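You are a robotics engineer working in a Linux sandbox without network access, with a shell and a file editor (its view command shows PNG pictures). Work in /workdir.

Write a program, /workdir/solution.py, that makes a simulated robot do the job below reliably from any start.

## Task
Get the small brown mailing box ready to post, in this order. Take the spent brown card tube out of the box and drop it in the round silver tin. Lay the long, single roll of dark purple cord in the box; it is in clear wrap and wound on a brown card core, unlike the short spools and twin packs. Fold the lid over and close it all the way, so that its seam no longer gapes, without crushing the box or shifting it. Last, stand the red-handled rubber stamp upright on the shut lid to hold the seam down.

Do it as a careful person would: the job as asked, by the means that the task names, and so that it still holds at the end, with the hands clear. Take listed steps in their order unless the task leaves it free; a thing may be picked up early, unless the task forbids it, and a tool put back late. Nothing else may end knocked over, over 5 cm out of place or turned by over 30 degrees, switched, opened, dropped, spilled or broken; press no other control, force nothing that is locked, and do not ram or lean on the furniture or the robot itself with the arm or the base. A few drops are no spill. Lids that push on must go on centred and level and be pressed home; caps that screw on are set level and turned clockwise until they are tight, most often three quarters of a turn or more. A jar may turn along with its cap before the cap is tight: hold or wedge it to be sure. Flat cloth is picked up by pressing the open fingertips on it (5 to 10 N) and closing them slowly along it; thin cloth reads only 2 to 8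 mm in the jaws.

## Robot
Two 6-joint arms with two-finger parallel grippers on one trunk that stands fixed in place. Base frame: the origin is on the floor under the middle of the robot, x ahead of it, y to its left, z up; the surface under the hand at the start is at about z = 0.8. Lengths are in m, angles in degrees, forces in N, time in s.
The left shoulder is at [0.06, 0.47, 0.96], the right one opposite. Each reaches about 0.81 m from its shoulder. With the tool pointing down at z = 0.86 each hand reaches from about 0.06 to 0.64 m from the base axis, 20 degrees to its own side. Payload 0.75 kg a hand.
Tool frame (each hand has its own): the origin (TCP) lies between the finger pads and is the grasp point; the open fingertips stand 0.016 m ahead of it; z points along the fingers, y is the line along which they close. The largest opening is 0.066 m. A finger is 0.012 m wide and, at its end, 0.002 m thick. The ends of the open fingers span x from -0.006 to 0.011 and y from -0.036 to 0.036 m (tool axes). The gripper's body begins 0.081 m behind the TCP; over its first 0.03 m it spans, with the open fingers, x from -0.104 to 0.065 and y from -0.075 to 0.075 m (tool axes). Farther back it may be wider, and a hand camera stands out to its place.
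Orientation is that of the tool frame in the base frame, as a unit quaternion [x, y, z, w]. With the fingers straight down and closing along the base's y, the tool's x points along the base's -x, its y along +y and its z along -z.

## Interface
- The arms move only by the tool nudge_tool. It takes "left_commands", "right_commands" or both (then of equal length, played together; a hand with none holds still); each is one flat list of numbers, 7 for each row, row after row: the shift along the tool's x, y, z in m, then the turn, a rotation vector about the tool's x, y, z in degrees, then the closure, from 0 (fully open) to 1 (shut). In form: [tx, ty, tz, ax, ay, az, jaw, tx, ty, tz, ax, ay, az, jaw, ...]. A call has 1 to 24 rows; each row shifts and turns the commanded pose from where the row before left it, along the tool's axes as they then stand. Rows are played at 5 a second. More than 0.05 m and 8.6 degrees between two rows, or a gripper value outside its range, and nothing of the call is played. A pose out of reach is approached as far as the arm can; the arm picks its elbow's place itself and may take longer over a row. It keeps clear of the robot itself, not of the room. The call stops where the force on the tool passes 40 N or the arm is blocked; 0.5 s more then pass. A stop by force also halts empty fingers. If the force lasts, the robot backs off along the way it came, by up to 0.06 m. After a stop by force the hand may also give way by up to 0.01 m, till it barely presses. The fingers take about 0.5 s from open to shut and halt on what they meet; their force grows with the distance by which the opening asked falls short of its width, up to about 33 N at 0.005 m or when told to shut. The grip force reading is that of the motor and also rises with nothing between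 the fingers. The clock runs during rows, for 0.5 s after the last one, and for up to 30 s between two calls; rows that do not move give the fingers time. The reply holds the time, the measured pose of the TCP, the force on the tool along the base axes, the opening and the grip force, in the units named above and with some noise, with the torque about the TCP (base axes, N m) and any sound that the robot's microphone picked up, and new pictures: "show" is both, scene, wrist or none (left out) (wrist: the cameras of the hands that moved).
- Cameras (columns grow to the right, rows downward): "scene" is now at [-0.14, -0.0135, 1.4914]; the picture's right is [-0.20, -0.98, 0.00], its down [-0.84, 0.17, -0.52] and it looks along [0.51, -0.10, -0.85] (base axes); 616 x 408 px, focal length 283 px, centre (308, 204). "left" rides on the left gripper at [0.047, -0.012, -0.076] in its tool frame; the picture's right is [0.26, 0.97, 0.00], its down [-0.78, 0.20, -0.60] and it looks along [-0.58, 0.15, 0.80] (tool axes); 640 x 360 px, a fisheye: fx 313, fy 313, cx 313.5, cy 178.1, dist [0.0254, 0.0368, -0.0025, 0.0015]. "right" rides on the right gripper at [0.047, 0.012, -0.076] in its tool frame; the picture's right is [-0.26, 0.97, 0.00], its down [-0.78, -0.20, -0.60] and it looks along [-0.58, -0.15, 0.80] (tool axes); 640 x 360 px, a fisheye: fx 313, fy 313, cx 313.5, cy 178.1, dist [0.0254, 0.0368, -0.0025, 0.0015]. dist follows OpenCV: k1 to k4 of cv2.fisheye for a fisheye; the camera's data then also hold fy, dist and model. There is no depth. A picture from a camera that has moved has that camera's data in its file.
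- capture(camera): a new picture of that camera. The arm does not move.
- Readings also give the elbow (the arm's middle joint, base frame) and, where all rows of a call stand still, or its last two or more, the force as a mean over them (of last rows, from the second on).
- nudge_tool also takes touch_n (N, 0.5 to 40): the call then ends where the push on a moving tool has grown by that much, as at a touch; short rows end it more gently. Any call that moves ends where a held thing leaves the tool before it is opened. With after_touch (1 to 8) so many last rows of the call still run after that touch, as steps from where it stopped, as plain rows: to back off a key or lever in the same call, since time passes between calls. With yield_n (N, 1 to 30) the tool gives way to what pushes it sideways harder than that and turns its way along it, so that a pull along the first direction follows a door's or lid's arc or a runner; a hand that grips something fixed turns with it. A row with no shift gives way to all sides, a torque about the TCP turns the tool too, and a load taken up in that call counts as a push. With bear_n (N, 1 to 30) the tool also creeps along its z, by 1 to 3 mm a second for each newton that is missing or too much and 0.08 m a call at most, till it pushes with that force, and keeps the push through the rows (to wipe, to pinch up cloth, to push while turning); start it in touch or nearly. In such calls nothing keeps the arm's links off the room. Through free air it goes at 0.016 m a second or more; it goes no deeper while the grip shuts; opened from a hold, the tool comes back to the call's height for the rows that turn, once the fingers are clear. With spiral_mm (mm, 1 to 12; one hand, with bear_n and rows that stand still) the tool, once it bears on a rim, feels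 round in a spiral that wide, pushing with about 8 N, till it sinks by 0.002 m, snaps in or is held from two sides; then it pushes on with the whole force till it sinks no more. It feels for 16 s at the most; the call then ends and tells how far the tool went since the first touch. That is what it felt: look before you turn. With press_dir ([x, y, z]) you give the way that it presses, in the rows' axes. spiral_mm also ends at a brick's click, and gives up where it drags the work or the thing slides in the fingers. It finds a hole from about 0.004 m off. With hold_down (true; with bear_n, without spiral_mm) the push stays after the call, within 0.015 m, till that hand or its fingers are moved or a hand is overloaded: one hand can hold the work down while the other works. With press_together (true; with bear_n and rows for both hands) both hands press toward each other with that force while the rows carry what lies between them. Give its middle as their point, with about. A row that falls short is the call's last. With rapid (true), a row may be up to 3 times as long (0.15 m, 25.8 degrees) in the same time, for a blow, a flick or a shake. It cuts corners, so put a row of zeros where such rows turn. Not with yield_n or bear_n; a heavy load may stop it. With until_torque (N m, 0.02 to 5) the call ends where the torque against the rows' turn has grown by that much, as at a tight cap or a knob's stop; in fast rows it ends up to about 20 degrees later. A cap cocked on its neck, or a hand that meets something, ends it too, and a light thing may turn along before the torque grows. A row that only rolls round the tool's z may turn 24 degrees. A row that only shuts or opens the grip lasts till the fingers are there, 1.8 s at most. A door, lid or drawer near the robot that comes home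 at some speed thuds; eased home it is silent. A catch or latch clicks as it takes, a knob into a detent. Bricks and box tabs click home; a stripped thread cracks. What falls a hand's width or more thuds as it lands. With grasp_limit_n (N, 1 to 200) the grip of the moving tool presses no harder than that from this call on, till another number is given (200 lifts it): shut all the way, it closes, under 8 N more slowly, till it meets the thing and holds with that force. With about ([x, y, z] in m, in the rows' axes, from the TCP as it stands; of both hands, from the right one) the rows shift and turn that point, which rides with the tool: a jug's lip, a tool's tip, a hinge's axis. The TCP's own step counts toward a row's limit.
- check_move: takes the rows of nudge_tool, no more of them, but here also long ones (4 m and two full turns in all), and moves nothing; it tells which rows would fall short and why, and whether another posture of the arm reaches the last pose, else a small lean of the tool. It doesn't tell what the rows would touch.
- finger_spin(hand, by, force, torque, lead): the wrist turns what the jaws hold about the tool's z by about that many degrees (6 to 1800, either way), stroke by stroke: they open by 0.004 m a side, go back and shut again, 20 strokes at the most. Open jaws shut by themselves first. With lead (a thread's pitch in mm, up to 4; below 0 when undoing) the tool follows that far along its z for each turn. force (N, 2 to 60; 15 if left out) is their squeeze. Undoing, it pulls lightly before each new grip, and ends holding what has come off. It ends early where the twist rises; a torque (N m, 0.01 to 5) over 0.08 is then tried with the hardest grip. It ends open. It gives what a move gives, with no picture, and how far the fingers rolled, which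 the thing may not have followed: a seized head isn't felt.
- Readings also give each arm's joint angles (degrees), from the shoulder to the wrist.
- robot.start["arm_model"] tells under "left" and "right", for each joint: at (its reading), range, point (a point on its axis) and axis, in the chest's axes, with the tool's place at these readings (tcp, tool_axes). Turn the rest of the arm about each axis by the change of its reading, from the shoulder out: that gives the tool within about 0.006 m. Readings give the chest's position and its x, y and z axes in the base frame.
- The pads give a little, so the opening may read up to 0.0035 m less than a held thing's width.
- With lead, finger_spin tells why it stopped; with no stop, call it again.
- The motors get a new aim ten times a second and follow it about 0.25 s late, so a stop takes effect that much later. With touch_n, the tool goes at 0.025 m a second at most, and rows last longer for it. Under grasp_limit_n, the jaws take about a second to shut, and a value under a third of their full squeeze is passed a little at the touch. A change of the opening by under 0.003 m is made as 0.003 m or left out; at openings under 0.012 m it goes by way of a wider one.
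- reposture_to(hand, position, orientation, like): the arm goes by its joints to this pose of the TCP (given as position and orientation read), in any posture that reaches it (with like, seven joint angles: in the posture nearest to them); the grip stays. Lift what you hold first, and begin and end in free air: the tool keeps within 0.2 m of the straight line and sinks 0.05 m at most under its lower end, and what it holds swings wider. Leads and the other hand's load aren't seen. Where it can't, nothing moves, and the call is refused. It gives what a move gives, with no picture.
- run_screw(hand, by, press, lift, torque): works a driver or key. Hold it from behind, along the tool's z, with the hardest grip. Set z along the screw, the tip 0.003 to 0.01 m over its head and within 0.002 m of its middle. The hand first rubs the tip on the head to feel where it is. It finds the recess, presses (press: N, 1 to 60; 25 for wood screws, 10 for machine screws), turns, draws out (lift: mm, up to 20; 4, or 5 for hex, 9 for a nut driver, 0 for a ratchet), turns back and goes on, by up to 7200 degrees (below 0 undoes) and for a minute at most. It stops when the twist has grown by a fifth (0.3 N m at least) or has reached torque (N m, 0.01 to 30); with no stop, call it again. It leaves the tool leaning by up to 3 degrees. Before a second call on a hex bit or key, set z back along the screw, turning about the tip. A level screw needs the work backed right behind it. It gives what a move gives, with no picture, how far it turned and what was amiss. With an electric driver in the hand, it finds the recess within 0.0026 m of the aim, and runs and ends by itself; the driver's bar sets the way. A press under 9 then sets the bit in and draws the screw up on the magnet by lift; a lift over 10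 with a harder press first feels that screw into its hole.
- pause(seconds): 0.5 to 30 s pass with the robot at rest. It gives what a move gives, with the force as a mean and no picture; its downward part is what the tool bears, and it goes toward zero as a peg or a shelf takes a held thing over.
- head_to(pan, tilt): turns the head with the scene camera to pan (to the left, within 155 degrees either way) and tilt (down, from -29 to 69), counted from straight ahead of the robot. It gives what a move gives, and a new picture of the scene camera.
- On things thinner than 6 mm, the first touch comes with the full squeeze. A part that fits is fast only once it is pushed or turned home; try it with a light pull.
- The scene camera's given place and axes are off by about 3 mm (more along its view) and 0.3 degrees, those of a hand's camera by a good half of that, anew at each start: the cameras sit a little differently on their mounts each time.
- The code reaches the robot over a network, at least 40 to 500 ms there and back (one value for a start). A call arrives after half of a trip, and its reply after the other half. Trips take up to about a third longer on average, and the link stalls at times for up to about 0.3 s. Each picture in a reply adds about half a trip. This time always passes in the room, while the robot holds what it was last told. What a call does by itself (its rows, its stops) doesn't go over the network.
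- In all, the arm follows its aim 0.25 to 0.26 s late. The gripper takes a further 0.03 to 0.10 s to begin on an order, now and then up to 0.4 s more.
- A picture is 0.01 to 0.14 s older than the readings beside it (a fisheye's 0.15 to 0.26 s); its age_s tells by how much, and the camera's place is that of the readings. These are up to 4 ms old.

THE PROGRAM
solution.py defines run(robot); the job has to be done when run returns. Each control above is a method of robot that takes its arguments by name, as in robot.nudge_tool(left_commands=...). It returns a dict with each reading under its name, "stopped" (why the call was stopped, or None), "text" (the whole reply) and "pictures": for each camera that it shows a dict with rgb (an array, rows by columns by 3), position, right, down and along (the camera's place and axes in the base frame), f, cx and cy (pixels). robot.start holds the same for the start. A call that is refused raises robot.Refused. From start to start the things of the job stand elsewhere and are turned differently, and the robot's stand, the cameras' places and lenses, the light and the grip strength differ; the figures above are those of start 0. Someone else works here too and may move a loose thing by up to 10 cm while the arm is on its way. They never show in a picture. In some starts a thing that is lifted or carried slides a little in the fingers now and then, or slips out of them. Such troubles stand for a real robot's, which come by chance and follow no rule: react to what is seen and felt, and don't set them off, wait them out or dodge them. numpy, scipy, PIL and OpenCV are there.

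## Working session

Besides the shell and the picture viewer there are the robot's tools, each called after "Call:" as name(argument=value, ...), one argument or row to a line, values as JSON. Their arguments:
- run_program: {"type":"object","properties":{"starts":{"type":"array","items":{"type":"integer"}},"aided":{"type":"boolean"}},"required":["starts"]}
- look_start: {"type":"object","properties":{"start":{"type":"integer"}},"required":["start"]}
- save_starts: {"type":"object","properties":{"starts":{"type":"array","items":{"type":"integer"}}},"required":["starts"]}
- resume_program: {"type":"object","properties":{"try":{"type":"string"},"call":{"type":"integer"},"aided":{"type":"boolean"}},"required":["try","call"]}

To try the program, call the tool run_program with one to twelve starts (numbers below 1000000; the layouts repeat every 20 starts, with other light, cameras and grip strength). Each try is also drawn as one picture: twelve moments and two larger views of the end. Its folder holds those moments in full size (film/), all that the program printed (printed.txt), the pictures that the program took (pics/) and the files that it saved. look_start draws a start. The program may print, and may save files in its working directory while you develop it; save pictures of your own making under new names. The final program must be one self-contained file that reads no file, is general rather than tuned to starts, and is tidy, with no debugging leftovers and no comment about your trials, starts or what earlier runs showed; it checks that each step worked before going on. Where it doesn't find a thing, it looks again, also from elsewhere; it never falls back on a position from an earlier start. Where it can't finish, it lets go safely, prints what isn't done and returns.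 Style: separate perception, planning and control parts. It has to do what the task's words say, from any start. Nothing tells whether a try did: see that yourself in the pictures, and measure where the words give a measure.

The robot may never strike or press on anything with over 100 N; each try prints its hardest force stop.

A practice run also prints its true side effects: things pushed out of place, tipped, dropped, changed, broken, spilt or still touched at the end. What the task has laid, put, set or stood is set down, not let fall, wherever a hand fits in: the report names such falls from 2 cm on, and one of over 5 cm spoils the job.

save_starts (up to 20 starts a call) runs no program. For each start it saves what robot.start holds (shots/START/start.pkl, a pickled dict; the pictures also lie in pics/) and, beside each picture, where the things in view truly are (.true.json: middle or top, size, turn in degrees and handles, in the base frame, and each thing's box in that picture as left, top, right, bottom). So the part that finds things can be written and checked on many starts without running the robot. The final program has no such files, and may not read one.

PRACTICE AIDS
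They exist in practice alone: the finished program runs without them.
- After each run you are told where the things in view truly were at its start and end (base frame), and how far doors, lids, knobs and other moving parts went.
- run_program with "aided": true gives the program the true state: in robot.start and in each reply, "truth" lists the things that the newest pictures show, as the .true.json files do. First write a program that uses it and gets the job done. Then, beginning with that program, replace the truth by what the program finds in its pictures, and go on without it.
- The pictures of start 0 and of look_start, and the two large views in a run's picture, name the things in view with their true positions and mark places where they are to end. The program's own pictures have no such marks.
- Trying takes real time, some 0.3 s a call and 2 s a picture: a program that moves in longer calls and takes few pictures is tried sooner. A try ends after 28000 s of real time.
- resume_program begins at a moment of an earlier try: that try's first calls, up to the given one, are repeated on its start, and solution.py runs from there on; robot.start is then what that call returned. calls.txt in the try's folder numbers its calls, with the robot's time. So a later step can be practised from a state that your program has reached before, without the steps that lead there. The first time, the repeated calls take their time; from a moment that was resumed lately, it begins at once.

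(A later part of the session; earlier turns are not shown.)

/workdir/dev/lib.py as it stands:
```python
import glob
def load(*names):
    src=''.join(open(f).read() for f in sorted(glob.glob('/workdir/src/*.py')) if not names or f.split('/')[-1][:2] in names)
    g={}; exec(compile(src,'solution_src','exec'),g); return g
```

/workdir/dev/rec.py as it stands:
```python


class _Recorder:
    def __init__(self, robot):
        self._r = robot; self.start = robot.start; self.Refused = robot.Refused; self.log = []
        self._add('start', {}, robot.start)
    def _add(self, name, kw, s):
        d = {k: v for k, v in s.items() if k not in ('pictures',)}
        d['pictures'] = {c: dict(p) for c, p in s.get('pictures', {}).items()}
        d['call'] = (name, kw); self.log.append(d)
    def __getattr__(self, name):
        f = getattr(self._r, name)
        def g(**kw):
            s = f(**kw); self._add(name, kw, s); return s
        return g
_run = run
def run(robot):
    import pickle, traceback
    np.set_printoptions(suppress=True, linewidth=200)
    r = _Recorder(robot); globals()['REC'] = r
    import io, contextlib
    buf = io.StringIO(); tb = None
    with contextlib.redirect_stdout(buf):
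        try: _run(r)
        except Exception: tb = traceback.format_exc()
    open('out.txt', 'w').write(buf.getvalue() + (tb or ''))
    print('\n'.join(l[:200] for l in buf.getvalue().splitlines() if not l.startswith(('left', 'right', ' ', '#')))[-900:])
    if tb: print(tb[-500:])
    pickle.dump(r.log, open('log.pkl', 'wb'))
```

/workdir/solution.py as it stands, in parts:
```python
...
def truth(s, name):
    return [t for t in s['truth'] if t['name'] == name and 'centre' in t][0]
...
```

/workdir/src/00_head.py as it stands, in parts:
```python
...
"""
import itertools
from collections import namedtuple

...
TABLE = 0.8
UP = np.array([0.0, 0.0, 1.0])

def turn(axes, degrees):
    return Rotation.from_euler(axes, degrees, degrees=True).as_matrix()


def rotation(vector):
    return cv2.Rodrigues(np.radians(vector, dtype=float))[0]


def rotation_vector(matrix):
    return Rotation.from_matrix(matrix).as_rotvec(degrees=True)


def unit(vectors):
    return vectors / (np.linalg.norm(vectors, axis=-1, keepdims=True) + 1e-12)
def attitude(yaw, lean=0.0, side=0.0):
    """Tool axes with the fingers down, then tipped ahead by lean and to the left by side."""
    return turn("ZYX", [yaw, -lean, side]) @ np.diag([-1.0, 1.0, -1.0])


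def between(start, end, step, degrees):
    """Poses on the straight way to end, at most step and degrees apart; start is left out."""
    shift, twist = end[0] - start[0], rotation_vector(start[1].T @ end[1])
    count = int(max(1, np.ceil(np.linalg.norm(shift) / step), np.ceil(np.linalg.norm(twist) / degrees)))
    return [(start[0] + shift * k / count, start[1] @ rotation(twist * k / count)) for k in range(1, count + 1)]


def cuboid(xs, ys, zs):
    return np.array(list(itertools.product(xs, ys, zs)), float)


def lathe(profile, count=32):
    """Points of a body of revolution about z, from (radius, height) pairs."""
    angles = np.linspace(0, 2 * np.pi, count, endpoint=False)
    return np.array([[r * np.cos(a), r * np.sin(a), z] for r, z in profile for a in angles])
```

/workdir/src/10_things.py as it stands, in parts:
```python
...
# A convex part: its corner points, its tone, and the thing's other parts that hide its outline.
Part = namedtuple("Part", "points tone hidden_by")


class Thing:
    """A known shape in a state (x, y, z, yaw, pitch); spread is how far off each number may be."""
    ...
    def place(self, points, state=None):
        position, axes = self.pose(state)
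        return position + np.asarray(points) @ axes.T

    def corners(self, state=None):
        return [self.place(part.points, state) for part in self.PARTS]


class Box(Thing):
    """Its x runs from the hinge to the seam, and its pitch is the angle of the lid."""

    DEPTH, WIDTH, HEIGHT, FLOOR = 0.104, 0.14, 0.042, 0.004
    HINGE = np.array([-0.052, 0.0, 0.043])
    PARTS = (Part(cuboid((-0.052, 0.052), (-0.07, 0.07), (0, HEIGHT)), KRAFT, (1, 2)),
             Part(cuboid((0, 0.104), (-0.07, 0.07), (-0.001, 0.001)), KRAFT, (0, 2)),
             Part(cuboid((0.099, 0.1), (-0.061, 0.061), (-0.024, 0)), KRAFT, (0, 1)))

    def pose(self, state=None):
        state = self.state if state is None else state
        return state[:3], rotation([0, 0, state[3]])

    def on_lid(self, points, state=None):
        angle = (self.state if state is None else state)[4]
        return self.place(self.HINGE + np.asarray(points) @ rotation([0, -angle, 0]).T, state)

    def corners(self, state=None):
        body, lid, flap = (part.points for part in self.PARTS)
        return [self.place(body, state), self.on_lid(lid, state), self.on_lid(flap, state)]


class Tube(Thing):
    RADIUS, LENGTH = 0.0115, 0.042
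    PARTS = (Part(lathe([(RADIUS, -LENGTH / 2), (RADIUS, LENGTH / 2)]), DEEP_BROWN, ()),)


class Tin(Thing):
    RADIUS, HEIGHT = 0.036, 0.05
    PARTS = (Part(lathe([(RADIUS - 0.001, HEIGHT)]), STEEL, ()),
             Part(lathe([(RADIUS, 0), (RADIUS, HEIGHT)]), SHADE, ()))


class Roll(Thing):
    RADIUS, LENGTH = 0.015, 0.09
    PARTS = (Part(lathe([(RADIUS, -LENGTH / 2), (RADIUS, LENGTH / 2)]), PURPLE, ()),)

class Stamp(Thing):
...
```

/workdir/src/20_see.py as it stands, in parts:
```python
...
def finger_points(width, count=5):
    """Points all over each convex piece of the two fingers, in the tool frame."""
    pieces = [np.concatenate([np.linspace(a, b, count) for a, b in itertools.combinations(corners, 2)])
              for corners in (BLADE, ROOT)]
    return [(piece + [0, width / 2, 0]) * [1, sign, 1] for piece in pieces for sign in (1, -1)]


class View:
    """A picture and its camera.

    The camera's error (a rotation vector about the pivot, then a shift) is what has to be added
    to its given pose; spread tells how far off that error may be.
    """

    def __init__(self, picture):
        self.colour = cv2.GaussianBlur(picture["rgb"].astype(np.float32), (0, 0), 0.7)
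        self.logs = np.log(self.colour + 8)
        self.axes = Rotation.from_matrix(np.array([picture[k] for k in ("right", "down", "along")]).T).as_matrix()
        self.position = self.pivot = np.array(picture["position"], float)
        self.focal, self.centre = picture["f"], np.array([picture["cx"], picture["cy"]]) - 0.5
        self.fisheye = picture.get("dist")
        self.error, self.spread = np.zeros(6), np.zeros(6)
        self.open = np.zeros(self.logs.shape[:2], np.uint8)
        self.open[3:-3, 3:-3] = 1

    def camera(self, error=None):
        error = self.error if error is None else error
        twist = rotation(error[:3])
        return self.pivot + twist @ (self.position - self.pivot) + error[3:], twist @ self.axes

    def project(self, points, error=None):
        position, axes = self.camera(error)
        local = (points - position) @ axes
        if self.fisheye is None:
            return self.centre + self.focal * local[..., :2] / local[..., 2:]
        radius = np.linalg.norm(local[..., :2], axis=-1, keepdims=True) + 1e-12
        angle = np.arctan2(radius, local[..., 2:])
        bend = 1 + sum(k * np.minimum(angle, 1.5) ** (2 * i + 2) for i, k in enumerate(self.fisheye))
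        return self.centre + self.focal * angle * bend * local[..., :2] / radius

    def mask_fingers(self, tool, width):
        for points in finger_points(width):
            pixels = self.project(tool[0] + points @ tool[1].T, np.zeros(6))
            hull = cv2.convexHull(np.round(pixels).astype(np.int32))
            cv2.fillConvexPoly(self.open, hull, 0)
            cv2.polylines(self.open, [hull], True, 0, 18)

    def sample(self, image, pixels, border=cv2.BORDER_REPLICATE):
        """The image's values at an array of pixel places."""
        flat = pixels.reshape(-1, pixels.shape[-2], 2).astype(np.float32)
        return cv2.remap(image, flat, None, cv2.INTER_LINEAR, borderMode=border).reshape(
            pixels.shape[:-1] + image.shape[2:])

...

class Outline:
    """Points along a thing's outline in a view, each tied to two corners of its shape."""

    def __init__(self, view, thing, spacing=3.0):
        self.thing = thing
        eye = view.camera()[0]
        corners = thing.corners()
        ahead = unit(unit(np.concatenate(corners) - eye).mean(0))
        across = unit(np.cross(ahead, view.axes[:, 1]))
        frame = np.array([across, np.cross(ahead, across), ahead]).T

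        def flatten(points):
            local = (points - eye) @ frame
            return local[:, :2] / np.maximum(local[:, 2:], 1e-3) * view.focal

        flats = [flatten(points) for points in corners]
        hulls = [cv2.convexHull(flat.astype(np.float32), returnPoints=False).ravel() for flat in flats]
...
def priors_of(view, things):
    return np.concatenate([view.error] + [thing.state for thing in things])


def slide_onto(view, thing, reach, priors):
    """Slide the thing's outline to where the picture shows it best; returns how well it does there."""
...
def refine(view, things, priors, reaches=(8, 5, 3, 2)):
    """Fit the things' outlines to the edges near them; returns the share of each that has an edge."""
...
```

View /workdir/dev/m.png

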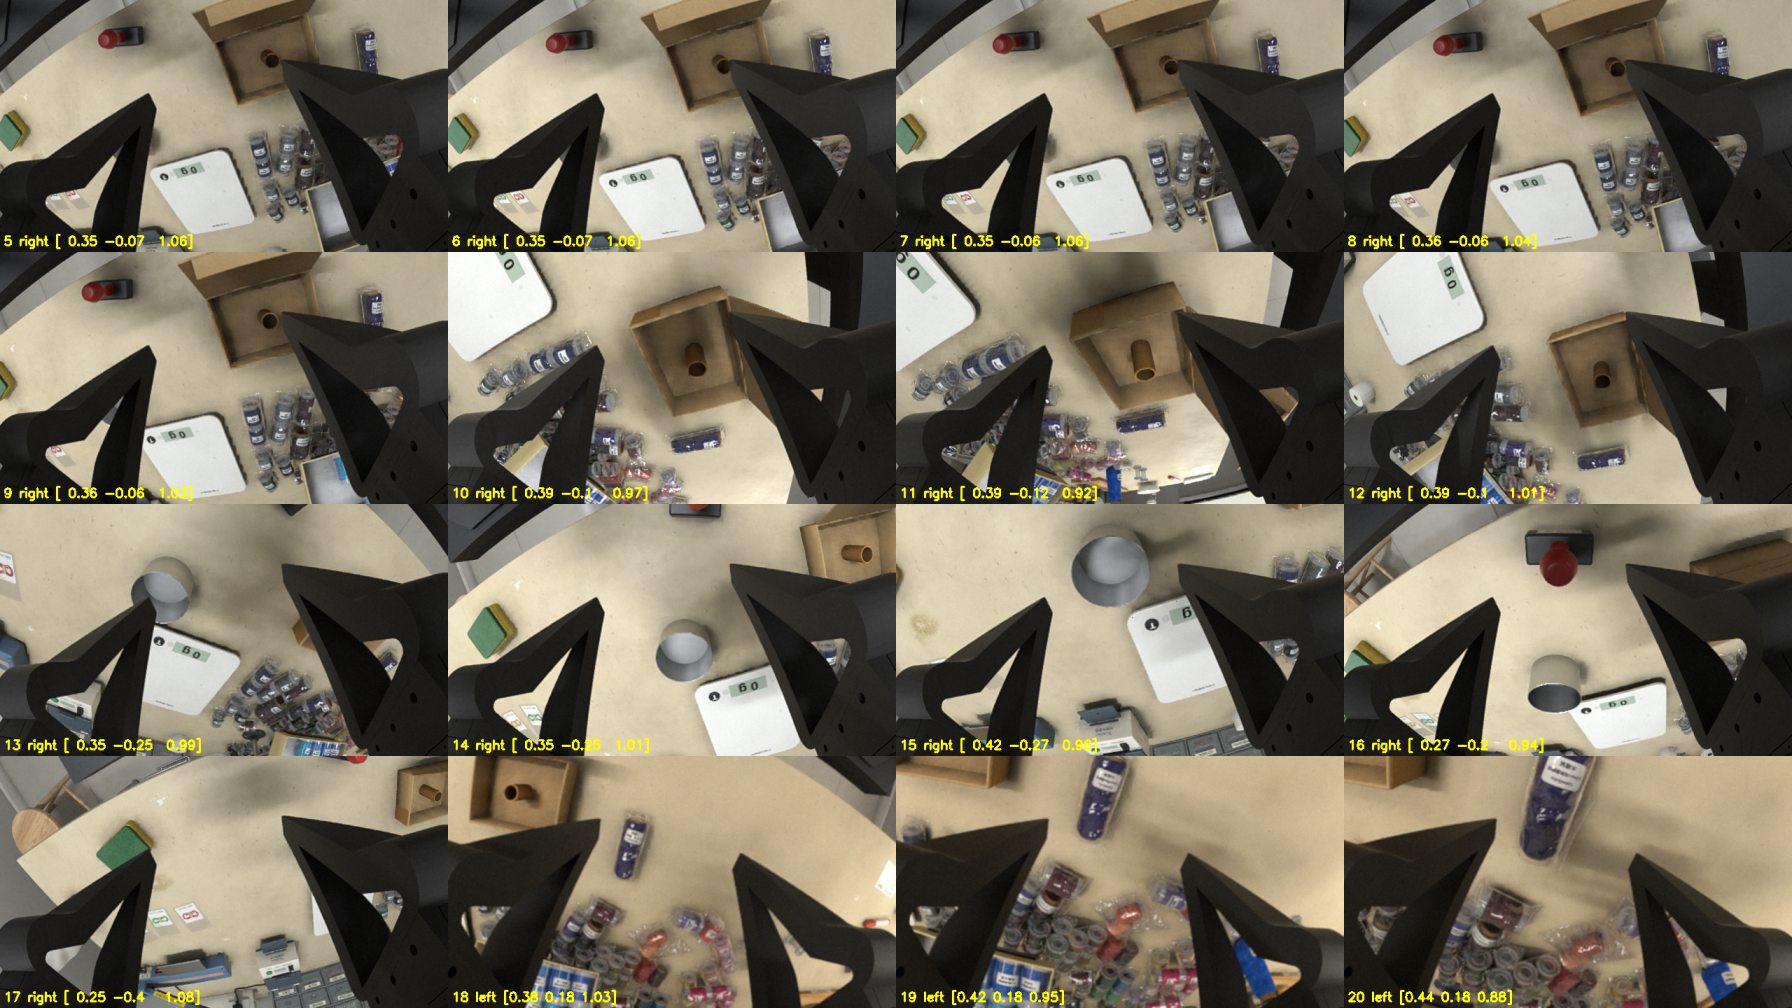

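```bash
cd /workdir && python3 - <<'E'
import pickle,numpy as np
s=pickle.load(open('shots/0/start.pkl','rb'))
print(s.keys())
for h in('left','right'):
    m=s['arm_model'][h]; print(h,{k:np.round(v,3).tolist() if not isinstance(v,str) else v for k,v in m.items()})
import json
for n in range(20):
    T={t['name']:t for t in json.load(open(f'shots/{n}/pics/000_scene.true.json'))['things'] if 'centre' in t}
    f=lambda k:(T[k]['centre'][:2],T[k].get('yaw')) if k in T else None
    print(n,f('kraft mailing box'),f('scrap tin'),f('rubber stamp'),f('wrapped purple cone'),f('spent card core'),T['mailing box lid']['now'])
E
```

```text
dict_keys(['stopped', 'text', 'clock', 'left_position', 'left_orientation', 'left_force', 'left_torque', 'left_width', 'left_finger_force', 'left_joint angles', 'left_elbow', 'right_position', 'right_orientation', 'right_force', 'right_torque', 'right_width', 'right_finger_force', 'right_joint angles', 'right_elbow', 'chest position', 'chest axes', 'head pan, tilt', 'pictures', 'arm_model'])Traceback (most recent call last):
  File "<stdin>", line 5, in <module>
    return _wrapfunc(a, 'round', decimals=decimals, out=out)
    return _wrapit(obj, method, *args, **kwds)
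    result = getattr(arr, method)(*args, **kwds)
numpy._core._exceptions._UFuncOutputCastingError: Cannot cast ufunc 'multiply' output from dtype('float64') to dtype('bool') with casting rule 'same_kind'
```

```bash
cd /workdir && python3 - <<'E'
import pickle,numpy as np
s=pickle.load(open('shots/0/start.pkl','rb'))
for h in('left','right'):
    m=s['arm_model'][h]; print(h,{k:m[k] for k in m if k not in('point','axis','tool_axes')})
import json
for n in range(20):
    T={t['name']:t for t in json.load(open(f'shots/{n}/pics/000_scene.true.json'))['things'] if 'centre' in t}
    f=lambda k:(*T[k]['centre'][:2],T[k].get('yaw')) if k in T else None
    print(n,f('kraft mailing box'),f('scrap tin'),f('rubber stamp'),f('wrapped purple cone'),f('spent card core'),T['mailing box lid']['now'])
E
```

```text
left {'at': [60.45, 16.63, 0.0, 67.06, 0.04, 97.15, 60.36], 'range': [[-175.0, 175.0], [-104.0, 70.0], [0.0, 0.0], [2.0, 178.0], [-175.0, 175.0], [-105.0, 126.0], [-175.0, 175.0]], 'slides': [False, False, False, False, False, False, False], 'tcp': [0.276, 0.0887, 0.1036]}
right {'at': [50.16, 7.33, 0.0, 79.91, 0.1, 93.49, 50.07], 'range': [[-175.0, 175.0], [-104.0, 70.0], [0.0, 0.0], [2.0, 178.0], [-175.0, 175.0], [-105.0, 126.0], [-175.0, 175.0]], 'slides': [False, False, False, False, False, False, False], 'tcp': [0.3125, -0.1669, 0.1047]}
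0 (0.39, 0.0, 90.0) (0.449, -0.274, -103.0) (0.276, -0.201, -111.0) (0.444, 0.176, -90.0) (0.39, 0.0, -90.0) 110.0
1 (0.39, 0.0, 90.0) (0.327, -0.153, 58.0) (0.267, -0.297, 113.0) (0.444, 0.176, -90.0) (0.39, 0.0, -90.0) 110.0
2 (0.39, 0.0, 90.0) (0.303, -0.207, -32.0) (0.41, -0.277, -136.0) (0.444, 0.176, -90.0) (0.39, 0.0, -90.0) 110.0
3 (0.39, 0.0, 90.0) (0.453, -0.295, -91.0) (0.333, -0.304, 86.0) (0.444, 0.176, -90.0) (0.39, 0.0, -90.0) 110.0
4 (0.39, 0.0, 90.0) (0.445, -0.243, 166.0) (0.368, -0.342, -89.0) (0.444, 0.176, -90.0) (0.39, 0.0, -90.0) 110.0
5 (0.39, 0.1, 90.0) (0.412, -0.088, -139.0) (0.3, -0.183, 72.0) (0.444, 0.276, -90.0) (0.39, 0.1, -90.0) 110.0
6 (0.39, 0.0, 90.0) (0.44, -0.137, 20.0) (0.296, -0.259, -105.0) (0.444, 0.176, -90.0) (0.39, 0.0, -90.0) 110.0
7 (0.39, 0.0, 90.0) (0.407, -0.234, 25.0) (0.313, -0.305, 134.0) (0.444, 0.176, -90.0) (0.39, 0.0, -90.0) 110.0
8 (0.39, 0.1, 90.0) (0.444, -0.169, 177.0) (0.266, -0.222, 49.0) (0.444, 0.276, -90.0) (0.39, 0.1, -90.0) 110.0
9 (0.39, 0.1, 90.0) (0.448, -0.101, 16.0) (0.288, -0.133, 130.0) (0.444, 0.276, -90.0) (0.39, 0.1, -90.0) 110.0
10 None None (0.381, -0.069, 18.0) (0.444, 0.276, -90.0) (0.39, 0.1, -90.0) 110.0
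11 (0.39, 0.0, 90.0) (0.374, -0.141, 151.0) (0.259, -0.251, -40.0) (0.444, 0.176, -90.0) (0.39, 0.0, -90.0) 110.0
12 (0.39, 0.0, 90.0) (0.463, -0.249, 11.0) (0.344, -0.172, 25.0) (0.444, 0.176, -90.0) (0.39, 0.0, -90.0) 110.0
13 (0.39, 0.0, 90.0) (0.463, -0.257, 7.0) (0.343, -0.354, -114.0) (0.444, 0.176, -90.0) (0.39, 0.0, -90.0) 110.0
14 (0.39, 0.0, 90.0) (0.395, -0.237, 3.0) (0.451, -0.36, 31.0) (0.444, 0.176, -90.0) (0.39, 0.0, -90.0) 110.0
15 (0.39, 0.05, 90.0) (0.296, -0.128, -77.0) (0.394, -0.27, 16.0) (0.444, 0.226, -90.0) (0.39, 0.05, -90.0) 110.0
16 (0.39, 0.0, 90.0) (0.408, -0.288, 116.0) (0.329, -0.186, -121.0) (0.444, 0.176, -90.0) (0.39, 0.0, -90.0) 110.0
17 (0.39, 0.05, 90.0) None (0.346, -0.078, 81.0) (0.444, 0.226, -90.0) (0.39, 0.05, -90.0) 110.0
18 None None (0.38, -0.212, 82.0) (0.444, 0.226, -90.0) (0.39, 0.05, -90.0) 110.0
19 (0.39, 0.05, 90.0) (0.319, -0.092, 7.0) (0.344, -0.358, 59.0) (0.444, 0.226, -90.0) (0.39, 0.05, -90.0) 110.0
```

```bash
cd /workdir && python3 - <<'E'
import re
p='src/00_head.py'; s=open(p).read()
s=s.replace('''def turn(axes, degrees):
    return Rotation.from_euler(axes, degrees, degrees=True).as_matrix()


def rotation(vector):
    return cv2.Rodrigues(np.radians(vector, dtype=float))[0]
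''','''def rotation(vector):
    return cv2.Rodrigues(np.radians(vector, dtype=float))[0]


def turn(axes, angles):
    """Turns about the named axes, each as the turns before it have left it."""
    return functools.reduce(np.matmul, [rotation([angle * (axis == name) for name in "XYZ"])
                                        for axis, angle in zip(axes, angles)])
''').replace('import itertools\n','import functools\nimport itertools\n')
s=s.replace('''def between(start''','''def moved(pose, shift):
    return pose[0] + shift, pose[1]


def placed(pose, points):
    return pose[0] + np.asarray(points) @ pose[1].T


def between(start''')
open(p,'w').write(s)

p='src/20_see.py'; s=open(p).read()
a=s.index('class View:'); b=s.index('    def project(')
s=s[:a]+'''class View:
    """A picture of the scene camera.

    error (a rotation vector and a shift) has to be added to the camera's given pose; spread
    tells how far off each of its numbers may be.
    """

    def __init__(self, picture):
        self.colour = cv2.GaussianBlur(picture["rgb"].astype(np.float32), (0, 0), 0.7)
        self.logs = np.log(self.colour + 8)
        self.axes = Rotation.from_matrix(np.array([picture[k] for k in ("right", "down", "along")]).T).as_matrix()
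        self.position = np.array(picture["position"], float)
        self.focal, self.centre = picture["f"], np.array([picture["cx"], picture["cy"]]) - 0.5
        self.fisheye = picture.get("dist")
        self.error, self.spread = np.zeros(6), np.zeros(6)
        self.open = np.zeros(self.logs.shape[:2], np.uint8)
        self.open[3:-3, 3:-3] = 1

    def camera(self, error=None):
        error = self.error if error is None else error
        return self.position + error[3:], rotation(error[:3]) @ self.axes

'''+s[b:]
a=s.index('    def mask_fingers('); b=s.index('    def sample(')
s=s[:a]+'''    def hide(self, points, margin):
        """Leave out the part of the picture that a convex body covers."""
        hull = cv2.convexHull(np.round(self.project(points)).clip(-5000, 5000).astype(np.int32))
        cv2.fillConvexPoly(self.open, hull, 0)
        cv2.polylines(self.open, [hull], True, 0, 2 * margin)

'''+s[b:]
s=s.replace('''class Outline:''','''class HandView(View):
    """A picture of a hand's camera; its error is what has to be added to the six joint readings."""

    def __init__(self, picture, kinematics, reading, offsets, width):
        super().__init__(picture)
        self.kinematics, self.joints = kinematics, kinematics.joints(reading)
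        self.mount = (self.position - reading[0]) @ reading[1], reading[1].T @ self.axes
        self.error = offsets.copy()
        for points in finger_points(width):
            self.hide(placed(self.tool(), points), 9)

    def tool(self, error=None):
        return self.kinematics.pose(self.joints + (self.error if error is None else error))

    def camera(self, error=None):
        tool = self.tool(error)
        return placed(tool, self.mount[0]), tool[1] @ self.mount[1]


class Outline:''')
s=s.replace('''        eye = view.camera()[0]
''','''        eye, axes = view.camera()
''').replace("np.cross(ahead, view.axes[:, 1])","np.cross(ahead, axes[:, 1])")
open(p,'w').write(s)

p='src/10_things.py'; s=open(p).read()
s=s.replace('''        position, axes = self.pose(state)
        return position + np.asarray(points) @ axes.T
''','''        return placed(self.pose(state), points)
''')
s=s.replace('''        return [self.place(part.points, state) for part in self.PARTS]

''','''        return [self.place(part.points, state) for part in self.PARTS]

    def blocks(self):
        """Blocks that hold all of the thing's matter."""
        return [Block(self.pose(), part.points.min(0), part.points.max(0)) for part in self.PARTS]

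''',1)
s=s.replace('''Part = namedtuple("Part", "points tone hidden_by")
''','''Part = namedtuple("Part", "points tone hidden_by")
# A cuboid between two opposite corners, which are given in the frame of its pose.
Block = namedtuple("Block", "pose low high")
''')
a=s.index('    def on_lid('); b=s.index('class Tube')
s=s[:a]+'''    def lid(self, state=None):
        """The lid's frame: at the hinge, x along the lid and z out of its top."""
        state = self.state if state is None else state
        return self.place(self.HINGE, state), turn("ZY", [state[3], -state[4]])

    def corners(self, state=None):
        body, lid, flap = (part.points for part in self.PARTS)
        return [self.place(body, state), placed(self.lid(state), lid), placed(self.lid(state), flap)]

    def blocks(self):
        x, y, z, wall = self.DEPTH / 2, self.WIDTH / 2, self.HEIGHT, self.WALL
        body = [((-x, -y, 0), (x, y, self.FLOOR)), ((-x, -y, 0), (wall - x, y, z)), ((x - wall, -y, 0), (x, y, z)),
                ((-x, -y, 0), (x, wall - y, z)), ((-x, y - wall, 0), (x, y, z))]
        return ([Block(self.pose(), *ends) for ends in body]
                + [Block(self.lid(), part.points.min(0), part.points.max(0)) for part in self.PARTS[1:]])


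'''+s[b:]
s=s.replace("DEPTH, WIDTH, HEIGHT, FLOOR = 0.104, 0.14, 0.042, 0.004","DEPTH, WIDTH, HEIGHT, FLOOR, WALL = 0.104, 0.14, 0.042, 0.004, 0.003")
s=s.replace("cuboid((0, 0.104), (-0.07, 0.07), (-0.001, 0.001))","cuboid((0, 0.108), (-0.07, 0.07), (-0.001, 0.001))").replace("cuboid((0.099, 0.1), (-0.061, 0.061), (-0.024, 0))","cuboid((0.106, 0.108), (-0.068, 0.068), (-0.02, 0))")
s=s.replace('''SHADE, ()))
''','''SHADE, ()))

    def blocks(self):
        return [Block((self.state[:3], turn("Z", [angle])), (self.RADIUS - 0.002, -0.01, 0),
                      (self.RADIUS, 0.01, self.HEIGHT)) for angle in range(0, 360, 30)]
''')
open(p,'w').write(s)
E
cat > src/40_plan.py <<'E'
# ======================================================================== planning


class Kinematics:
    """An arm as waist, shoulder, elbow and a wrist whose three axes meet."""

    FLANGE = np.array([[0.0, 0.0, 1.0], [0.0, 1.0, 0.0], [-1.0, 0.0, 0.0]])
    LOW, HIGH = np.array([-150, -95, 28, -120, 12, -160]), np.array([150, 62, 148, 120, 118, 160])

    def __init__(self, start, side):
        model = start["arm_model"][side]
        shoulder, elbow, wrist = np.array(model["point"])[[1, 3, 5]]
        self.shoulder = shoulder + start["chest position"]
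        self.upper, self.fore = np.linalg.norm(elbow - shoulder), np.linalg.norm(wrist - elbow)
        self.hand = np.linalg.norm(model["tcp"] - wrist)

    def joints(self, pose):
        a, b = self.upper, self.fore
        span = pose[0] - self.hand * pose[1][:, 2] - self.shoulder
        far = np.clip(np.linalg.norm(span), 0.05, a + b - 0.001)
        waist = np.arctan2(span[1], span[0])
        rise = np.arctan2(span[2], np.hypot(*span[:2])) + np.arccos((a * a + far * far - b * b) / (2 * a * far))
        arm = np.degrees([waist, -rise, np.arccos((far * far - a * a - b * b) / (2 * a * b))])
        wrist = turn("ZY", [arm[0], arm[1] + arm[2]]).T @ pose[1] @ self.FLANGE.T
        return np.r_[arm, np.degrees([np.arctan2(wrist[1, 0], -wrist[2, 0]), np.arccos(wrist[0, 0].clip(-1, 1)),
                                      np.arctan2(wrist[0, 1], wrist[0, 2])])]

    def pose(self, joints):
        upper = turn("ZY", joints[:2])
        fore = upper @ rotation([0, joints[2], 0])
        axes = fore @ turn("XYX", joints[3:]) @ self.FLANGE
        return self.shoulder + self.upper * upper[:, 0] + self.fore * fore[:, 0] + self.hand * axes[:, 2], axes

    def room(self, pose):
        """How many degrees the joint nearest to the end of its easy range has left."""
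        joints = self.joints(pose)
        return min((joints - self.LOW).min(), (self.HIGH - joints).min())

    def sweep(self, start, end, step):
        """Poses on the way that the joints take from start to end, each kept in its easy range."""
        first, last = self.joints(start), self.joints(end).clip(self.LOW, self.HIGH)
        count = max(len(between(start, end, step, 7)), int(abs(last - first).max() / 6))
        return [self.pose(joints) for joints in np.linspace(first, last, count + 1)[1:]]


def edge_points(corners, count):
    return np.concatenate([np.linspace(a, b, count) for a, b in itertools.combinations(corners, 2)])


BODY = np.concatenate([edge_points(cuboid((-0.028, 0.028), (-0.075, 0.075), (-0.111, -0.081)), 9),
                       edge_points(cuboid((-0.104, 0), (-0.028, 0.028), (-0.111, -0.081)), 6),
                       edge_points(cuboid((0.028, 0.065), (-0.034, 0.034), (-0.111, -0.07)), 4),
                       lathe([(0.045, -z) for z in np.arange(0.12, 0.26, 0.02)], 12)])


def hand_points(width, load=()):
    """Points all over the hand and over what it holds, in the tool frame."""
    return np.concatenate([*finger_points(width), BODY, np.reshape(load, (-1, 3))])


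def clearance(pose, points, blocks):
    """The least distance of the tool's points from the table and the blocks."""
    world = placed(pose, points)
    least = world[:, 2].min() - TABLE
    for (position, axes), low, high in blocks:
        local = (world - position) @ axes
        beyond = np.maximum(low - local, local - high)
        least = min(least, (np.linalg.norm(beyond.clip(0), axis=1) + beyond.max(1).clip(None, 0)).min())
    return least


def route(kinematics, start, goal, points, blocks, step, margin=0.02):
    """The lowest way up, across and down whose level part keeps the margin; else the clearest."""
    options = []
    ends = min(clearance(pose, points, blocks) for pose in (start, goal))
    for height in min(start[0][2], goal[0][2]) + np.arange(0, 0.24, 0.02):
        up, over = (kinematics.sweep(pose, moved(pose, UP * max(height - pose[0][2], 0)), 1)[-1]
                    for pose in (start, goal))
        across = kinematics.sweep(up, over, step)
        poses = between(start, up, step, 7) + across + between(over, goal, step, 7)
        least = min(clearance(pose, points, blocks) for pose in kinematics.sweep(up, over, 0.012))
        if least >= min(margin, ends - 0.002):
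            return poses
        options.append((least, poses))
    return max(options, key=lambda option: option[0])[1]


E
cat > src/50_control.py <<'E'
# ======================================================================== control


class Arm:
    """One arm, moved by the true pose of its tool.

    Each joint has to be led by its PLAY in the way that it moves; sag is what it falls short by
    beyond that, and offsets are what the pictures show its reading to be off by.
    """

    PLAY = np.array([0.2, 0.7, 0.55, 0.2, 0.2, 0.25])
    OPEN = 0.066

    def __init__(self, robot, side):
        self.robot, self.side, self.reply = robot, side, robot.start
        self.kinematics = Kinematics(robot.start, side)
        self.offsets, self.sag, self.way = np.zeros(6), np.zeros(6), np.zeros(6)
        self.aim = self.kinematics.joints(self.reading())
        self.jaw = float(np.clip(1 - self.read("width") / self.OPEN, 0, 1))

    def read(self, name):
        return np.array(self.reply[f"{self.side}_{name}"])

    def reading(self):
        return self.read("position"), Rotation.from_quat(self.read("orientation")).as_matrix()

    def joints(self):
        return self.kinematics.joints(self.reading()) + self.offsets

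    def pose(self):
        return self.kinematics.pose(self.joints())

    def follow(self, poses, rest=0, free=True, show="none", **options):
        """Play the poses, a row each, then rest rows; returns whether nothing stopped them."""
        joints, aim, rows = self.joints(), self.kinematics.pose(self.aim), []
        for pose in poses:
            goal = self.kinematics.joints(pose)
            self.way = np.clip(self.way + (goal - joints) / 0.15, -1, 1)
            joints, self.aim = goal, goal - self.offsets + self.sag + self.PLAY * self.way
            for position, axes in between(aim, self.kinematics.pose(self.aim), 0.049, 8.4):
                rows.append([*(position - aim[0]) @ aim[1], *rotation_vector(aim[1].T @ axes), self.jaw])
                aim = position, axes
        rows += [[0] * 6 + [self.jaw]] * rest
        for first in range(0, len(rows), 24):
            commands = {f"{self.side}_commands": np.ravel(rows[first:first + 24]).astype(float).tolist()}
            self.reply = self.robot.nudge_tool(**commands, show=show if first + 24 >= len(rows) else "none", **options)
            if self.reply["stopped"]:
                self.aim = self.kinematics.joints(self.reading())
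                self.way[:], self.sag[:] = 0, 0
                return False
        if free and poses:
            self.sag = np.clip(self.sag + 0.7 * (joints - self.joints()), -2, 2)
        return True

    def go(self, pose, step=0.01, **options):
        return self.follow(between(self.pose(), pose, step, 4), **options)

    def grip(self, width, rest=1, **options):
        self.jaw = float(np.clip(1 - width / self.OPEN, 0, 1))
        self.follow([], rest, **options)
        return float(self.read("width"))

    def look(self):
        self.follow([], 1, show="wrist")
        return HandView(self.reply["pictures"][self.side], self.kinematics, self.reading(), self.offsets,
                        self.read("width"))


E
cat > dev/truth.py <<'E'
def truths(s, old=None):
    T={t['name']:t for t in s.get('truth',[]) if 'size' in t and 'centre' in t}; o=dict(old or {})
    l=[t for t in s.get('truth',[]) if t['name']=='mailing box lid']
    if l:
        p=l[0]['pivot']; a=l[0]['axis']; yaw=np.degrees(np.arctan2(a[0],-a[1]))
        if 'kraft mailing box' in T: yaw=T['kraft mailing box']['yaw']-90
        c=np.array(p)-turn('Z',[yaw])@Box.HINGE
        o['box']=Box(c[0],c[1],.8,yaw,l[0]['now'])
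    if 'spent card core' in T: t=T['spent card core']; o['tube']=Tube(*t['centre'],t['yaw']+90,t['tilt'])
    if 'scrap tin' in T: o['tin']=Tin(*T['scrap tin']['centre'][:2])
    if 'rubber stamp' in T: t=T['rubber stamp']; o['stamp']=Stamp(*t['centre'][:2],t['foot_top_z'][0],t['yaw']+90)
    if 'wrapped purple cone' in T: t=T['wrapped purple cone']; o['roll']=Roll(*t['centre'],t['yaw']+90,90)
    for t in o.values(): t.spread[:]=0
    return o
E
cat > dev/exp4.py <<'E'
def tr(s, *names):
    for t in s.get('truth', []):
        if t['name'] in names and 'centre' in t: print('  truth', t['name'], t['centre'], t.get('yaw'), t.get('tilt'), t.get('now'))
def calib(A, things):
    v = A.look(); best = None
    for roll in range(-8, 9, 4):
        v.error = np.r_[0., 0, 0, 0, 0, roll]; v.spread = np.array([1.5, 1.5, 2, 2, 2, 2.])
        sc = slide_onto(v, things[0], 36, priors_of(v, things[:1]))
        if best is None or sc > best[0]: best = (sc, v.error.copy())
    v.error = best[1]; pr = priors_of(v, things); pr[:6] = 0; v.spread = np.array([1.5, 1.5, 2, 2, 2, 4.])
    refine(v, things[:1], pr[:11], (10, 8, 5)); q = refine(v, things, pr)
    A.offsets = v.error.copy(); print('calib', A.side, A.offsets.round(1), np.round(q, 2))
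def st(A, goal, tag=''):
    p, R = A.pose(); print(A.side, tag, p.round(4), 'err', ((p - goal[0]) * 1e3).round(1), 'room %.0f' % A.kinematics.room(goal), 'F', A.read('force'), 'w', A.read('width'), A.read('finger_force'), A.reply['stopped'] or '')
def travel(A, goal, T, load=(), skip=()):
    A.follow(route(A.kinematics, A.pose(), goal, hand_points(A.read('width'), load), [b for k, t in T.items() if k not in skip for b in t.blocks()], 0.03)); st(A, goal, 'travel')
def go(A, goal, **kw):
    A.go(goal, **kw); st(A, goal, 'go')
def run(robot):
    L, R = Arm(robot, 'left'), Arm(robot, 'right'); T = truths(robot.start); P = lambda *a: np.array(a, float)
    travel(L, (P(0.22, 0.45, 1.05), attitude(0)), T); b = T['box'].state[:3] * [1, 1, 0]
    travel(R, (b + [0.02, -0.12, 0.95], attitude(90, 20)), T); calib(R, [T['box'], T['tube']])
    g = (b + [0, 0, 0.834], attitude(95, 35, -8)); R.grip(0.05)
    print('clear', clearance(g, hand_points(0.05), T['box'].blocks()))
    travel(R, moved(g, -g[1][:, 2] * 0.05), T); go(R, moved(g, -g[1][:, 2] * 0.025), rest=1, show='wrist'); go(R, g, step=0.006, rest=1, show='wrist')
    R.grip(0, grasp_limit_n=5, rest=2, show='wrist'); st(R, g, 'grip')
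    go(R, moved(g, UP * 0.06), rest=1, show='both'); tr(R.reply, 'spent card core')
    t = T['tin'].state[:3]; g = (t + [0, 0, 0.04], attitude(np.degrees(np.arctan2(t[1] + .47, t[0] - .06)), 35, -8))
    travel(R, moved(g, UP * 0.07), T, skip=['tube']); go(R, moved(g, UP * 0.06), rest=1, show='both'); tr(R.reply, 'spent card core'); go(R, g, rest=1, show='both'); tr(R.reply, 'spent card core')
    R.grip(0.035, rest=2); go(R, moved(g, -g[1][:, 2] * 0.07), rest=1, show='both'); tr(R.reply, 'spent card core'); R.grip(0.066, grasp_limit_n=200); del T['tube']
    travel(R, (P(0.22, -0.45, 1.05), attitude(0)), T)
    travel(L, (b + [0.02, 0.12, 0.95], attitude(-90, 20)), T); calib(L, [T['box']])
    g = (T['roll'].state[:3] + [0, 0, 0.006], attitude(0, 20))
    travel(L, moved(g, P(-0.05, 0, 0.09)), T); L.look(); go(L, moved(g, UP * 0.04)); go(L, g, step=0.006, rest=1, show='wrist')
    L.grip(0, grasp_limit_n=12, rest=2, show='wrist'); st(L, g, 'grip'); go(L, moved(g, UP * 0.06), rest=1, show='both'); tr(L.reply, 'wrapped purple cone')
    g = (b + [0.012, 0, 0.827], attitude(-90, 20, 8)); print('clear', clearance(g, hand_points(0.05), T['box'].blocks()))
    travel(L, moved(g, UP * 0.06), T, skip=['roll']); go(L, moved(g, UP * 0.05), rest=1, show='both'); tr(L.reply, 'wrapped purple cone'); go(L, g, step=0.006, rest=1, show='both'); tr(L.reply, 'wrapped purple cone')
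    L.grip(0.05, rest=2); go(L, moved(g, -g[1][:, 2] * 0.08), rest=1, show='both'); tr(L.reply, 'wrapped purple cone'); L.grip(0.066, grasp_limit_n=200)
    travel(L, (b + [0.02, 0.12, 0.95], attitude(-90, 20)), T); L.look()
    travel(L, (P(0.22, 0.45, 1.05), attitude(0)), T)
E
cat > dev/mk.sh <<'E'
#!/bin/bash
# usage: mk.sh extra files...  -> solution.py from src + extras + recorder
cd /workdir; cat src/[0-5]*.py dev/truth.py "$@" dev/rec.py > solution.py; python3 -m py_compile solution.py && wc -l solution.py
E
chmod +x dev/mk.sh; dev/mk.sh dev/exp4.py; python3 - <<'E'
import sys,pickle; sys.path.insert(0,'dev')
from lib import load; globals().update(load())
s=pickle.load(open('shots/0/start.pkl','rb')); K=Kinematics(s,'right')
pose=(np.array(s['right_position']),Rotation.from_quat(s['right_orientation']).as_matrix()); q=K.joints(pose); print(q,s['right_joint angles'],K.pose(q)[0]-pose[0])
q=np.array([30,-20,70,40,60,-50.]); print(K.joints(K.pose(q)))
E
```

```text
626 solution.py
[ 5.01685620e+01 -7.15725623e+01  6.88773046e+01  5.84938781e-02
  9.33408413e+01  5.01716418e+01] [50.2, 7.3, 0.0, 79.9, 0.1, 93.5, 50.1] [-5.55111512e-17 -1.66533454e-16  0.00000000e+00]
[ 30. -20.  70.  40.  60. -50.]
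```

Call:
run_program(
  starts=[0],
  aided=true,
)

```text
start 0: the program ran to its end; ended at 84 s after 33 calls; force stops 0; side effects: none; picture: runs/007_start0/film.png
truly, at the start (base frame, m): spent card core middle [0.39, 0.0, 0.825], turned -90.0 degrees; scrap tin top [0.449, -0.274, 0.804], turned -103.0 degrees; wrapped purple cone middle [0.444, 0.176, 0.815], turned -90.0 degrees; mailing box top [0.39, 0.0, 0.804], turned 90.0 degrees; mailing box lid middle [0.318, 0.0, 0.901], turned to 110.0 degrees (shut 0.0, open 115.0); rubber stamp middle [0.276, -0.201, 0.839], turned -111.0 degrees; mailing box top top [0.314, 0.0, 0.905], turned 90.0 degrees; kraft mailing box middle [0.39, 0.0, 0.821], turned 90.0 degrees; scrap tin middle [0.449, -0.274, 0.825], turned -103.0 degrees; bench scale tare button middle [0.544, -0.255, 0.819], slid to -0.0 (shut 0.0, open 0.002); whale-fall blue cord spool middle [0.603, 0.089, 0.922], turned -90.0 degrees; prussian blue cord spool middle [0.603, 0.118, 0.922], turned -90.0 degrees; jade blue cord spool middle [0.603, 0.059, 0.922], turned -90.0 degrees; iceland blue cord spool middle [0.603, 0.148, 0.922], turned -90.0 degrees; navy twin pack middle [0.562, -0.06, 0.814], turned -93.0 degrees; kraft sample tray middle [0.62, 0.08, 0.944], turned -90.0 degrees
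truly, at the end (base frame, m): spent card core middle [0.381, -0.039, 0.815], turned -108.0 degrees; scrap tin top [0.426, -0.275, 0.804], turned -113.0 degrees; wrapped purple cone middle [0.386, 0.022, 0.82], turned 7.0 degrees; mailing box top [0.37, 0.015, 0.804], turned 81.0 degrees; mailing box lid middle [0.294, 0.027, 0.899], turned to 115.0 degrees (shut 0.0, open 115.0); rubber stamp middle [0.276, -0.201, 0.839], turned -111.0 degrees; mailing box top top [0.29, 0.028, 0.903], turned 81.0 degrees; sponge middle [0.32, -0.6, 0.816]; scrap tin middle [0.426, -0.275, 0.825], turned -113.0 degrees; spray bottle trigger middle [0.388, -0.807, 1.025], turned to -0.0 degrees (shut 0.0, open 20.0); empty bobbin middle [0.535, 0.545, 0.822], turned 110.0 degrees; empty bobbin middle [0.525, 0.59, 0.822], turned 70.0 degrees; wrapped ivory spool middle [0.554, 0.444, 0.814], turned 46.0 degrees; wrapped coral spool middle [0.538, 0.336, 0.814], turned 72.0 degrees; wrapped lilac spool middle [0.527, 0.292, 0.814], turned 174.0 degrees; red cord sample sachet middle [0.55, -0.565, 0.801], turned -86.0 degrees
truly, parts that move: mailing box lid turns from 0 (shut) to 115 (open) degrees: 110 at the start, 110 to 115 on the way, 115 at the end; bench scale tare button slides from 0 (shut) to 2 (open) mm: -0 at the start, -0 to -0 on the way, -0 at the end; spray bottle trigger turns from 0 (shut) to 20 (open) degrees: -0 at the start, -0 to -0 on the way, -0 at the end
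calib right [ 0.6 -1.7  1.6 -0.8 -2.1  6. ] [0.94 0.92]
clear 0.0010418860416111422
calib left [ -0.8  -0.9   1.3   1.1   0.3 -14.2] [0.84]
clear -0.0009839835419201727
```

```bash
cd /workdir && cat runs/007_start0/out.txt; ls runs/007_start0 runs/007_start0/pics | head -80
```

```text
left travel [0.2197 0.4512 1.0492] err [-0.3  1.2 -0.8] room -22 F [-0.6 -1.7 -8.2] w 0.066 0.0 
right travel [ 0.4093 -0.1203  0.9486] err [-0.7 -0.3 -1.4] room 37 F [1.9 3.  6.6] w 0.066 0.1 
calib right [ 0.6 -1.7  1.6 -0.8 -2.1  6. ] [0.94 0.92]
clear 0.0010418860416111422
right travel [ 0.385  -0.0286  0.874 ] err [-0.5  0.3 -0.6] room 21 F [3.5 3.3 6.3] w 0.0501 0.1 
right go [ 0.3889 -0.0143  0.8549] err [1.1 0.2 0.6] room 19 F [-10.2 -12.9   4.3] w 0.0501 0.1 
right go [0.3923 0.0019 0.8431] err [2.3 1.9 9.1] room 18 F [-10.1 -14.3  12.4] w 0.0491 0.0 
right grip [0.3907 0.0032 0.8357] err [0.7 3.2 1.7] room 18 F [-8.1 -9.3  3.6] w 0.0 19.0 
right go [ 0.3882 -0.0014  0.878 ] err [ -1.8  -1.4 -16. ] room 25 F [-3.  -1.5 -9.3] w 0.0 19.0 
  truth spent card core [0.396, -0.046, 0.816] -111.0 90 None
right travel [ 0.4465 -0.2736  0.9083] err [-2.5  0.4 -1.7] room 9 F [13.   8.8 -2.5] w 0.0 18.4 
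right go [ 0.4491 -0.275   0.9033] err [ 0.1 -1.   3.3] room 8 F [3.  1.1 7.2] w 0.0 19.1 
  truth spent card core [0.396, -0.046, 0.816] -111.0 90 None
right go [ 0.4509 -0.2716  0.8459] err [1.9 2.4 5.9] room -0 F [3.3 2.7 6.7] w 0.0 19.1 
  truth spent card core [0.396, -0.046, 0.816] -111.0 90 None
right go [ 0.408  -0.2833  0.8925] err [-1.1 -0.1 -4.3] room 7 F [13.   6.9 -6.1] w 0.035 0.1 
  truth spent card core [0.396, -0.046, 0.816] -111.0 90 None
right travel [ 0.2206 -0.4545  1.0499] err [ 0.6 -4.5 -0.1] room -22 F [ 1.6  0.4 -8.7] w 0.066 0.1 
left travel [0.4031 0.1128 0.9482] err [-6.9 -7.2 -1.8] room 37 F [-12.8  11.5  -1.6] w 0.066 0.1 
calib left [ -0.8  -0.9   1.3   1.1   0.3 -14.2] [0.84]
left travel [0.3922 0.1756 0.906 ] err [-1.8 -0.4 -5. ] room 30 F [ 11.6 -12.6  -0.7] w 0.066 0.1 
left go [0.4447 0.1751 0.8646] err [ 0.7 -0.9  3.6] room 33 F [-12.   10.5   1.6] w 0.066 0.0 
left go [0.4439 0.176  0.8227] err [-0.1  0.   1.7] room 27 F [ 3.4 -2.1  8.8] w 0.0658 0.1 
left grip [0.4426 0.1726 0.8216] err [-1.4 -3.4  0.6] room 27 F [ 0.7 -3.8  4. ] w 0.0395 9.7 
left go [0.4431 0.1762 0.8743] err [-0.9  0.2 -6.7] room 36 F [-1.   0.7 -9. ] w 0.0393 9.5 
  truth wrapped purple cone [0.444, 0.179, 0.868] -92.0 92 None
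clear -0.0009839835419201727
left travel [0.401  0.0005 0.8898] err [-1.   0.5  2.8] room 33 F [-13.8  17.9  -0.7] w 0.0393 10.5 
left go [0.4027 0.0003 0.8775] err [0.7 0.3 0.5] room 33 F [ 2.2 -5.   5.1] w 0.0393 9.9 
  truth wrapped purple cone [0.415, 0.009, 0.871] -179.0 91 None
left go [ 0.4115 -0.0044  0.8561] err [ 9.5 -4.4 29.1] room 31 F [ 5.  -0.7 21.8] w 0.0374 9.0 
  truth wrapped purple cone [0.423, 0.005, 0.85] 178.0 92 None
left go [0.3854 0.0301 0.8749] err [ -5.4   3.  -26.6] room 37 F [ 12.6 -16.   -4.2] w 0.0495 0.1 
  truth wrapped purple cone [0.386, 0.022, 0.82] 7.0 91 None
left travel [0.4082 0.1211 0.9436] err [-1.8  1.1 -6.4] room 37 F [ 14.3 -13.8  -0.2] w 0.0655 0.2 
left travel [0.2206 0.4544 1.0525] err [0.6 4.4 2.5] room -22 F [-0.3 -1.  -8.8] w 0.0655 0.0 
runs/007_start0:
calls.txt
film
film.png
log.pkl
out.txt
pics
printed.txt
solution.py

runs/007_start0/pics:
000_left.json
000_left.png
000_right.json
000_right.png
000_scene.json
000_scene.png
004_right.json
004_right.png
007_right.json
007_right.png
009_right.json
009_right.png
010_right.json
010_right.png
012_right.json
012_right.png
012_scene.json
012_scene.png
014_right.json
014_right.png
014_scene.json
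014_scene.png
015_right.json
015_right.png
015_scene.json
015_scene.png
018_right.json
018_right.png
018_scene.json
018_scene.png
023_left.json
023_left.png
026_left.json
026_left.png
029_left.json
029_left.png
030_left.json
030_left.png
032_left.json
032_left.png
032_scene.json
032_scene.png
034_left.json
034_left.png
034_scene.json
034_scene.png
035_left.json
035_left.png
035_scene.json
035_scene.png
037_left.json
037_left.png
037_scene.json
037_scene.png
040_left.json
040_left.png
```

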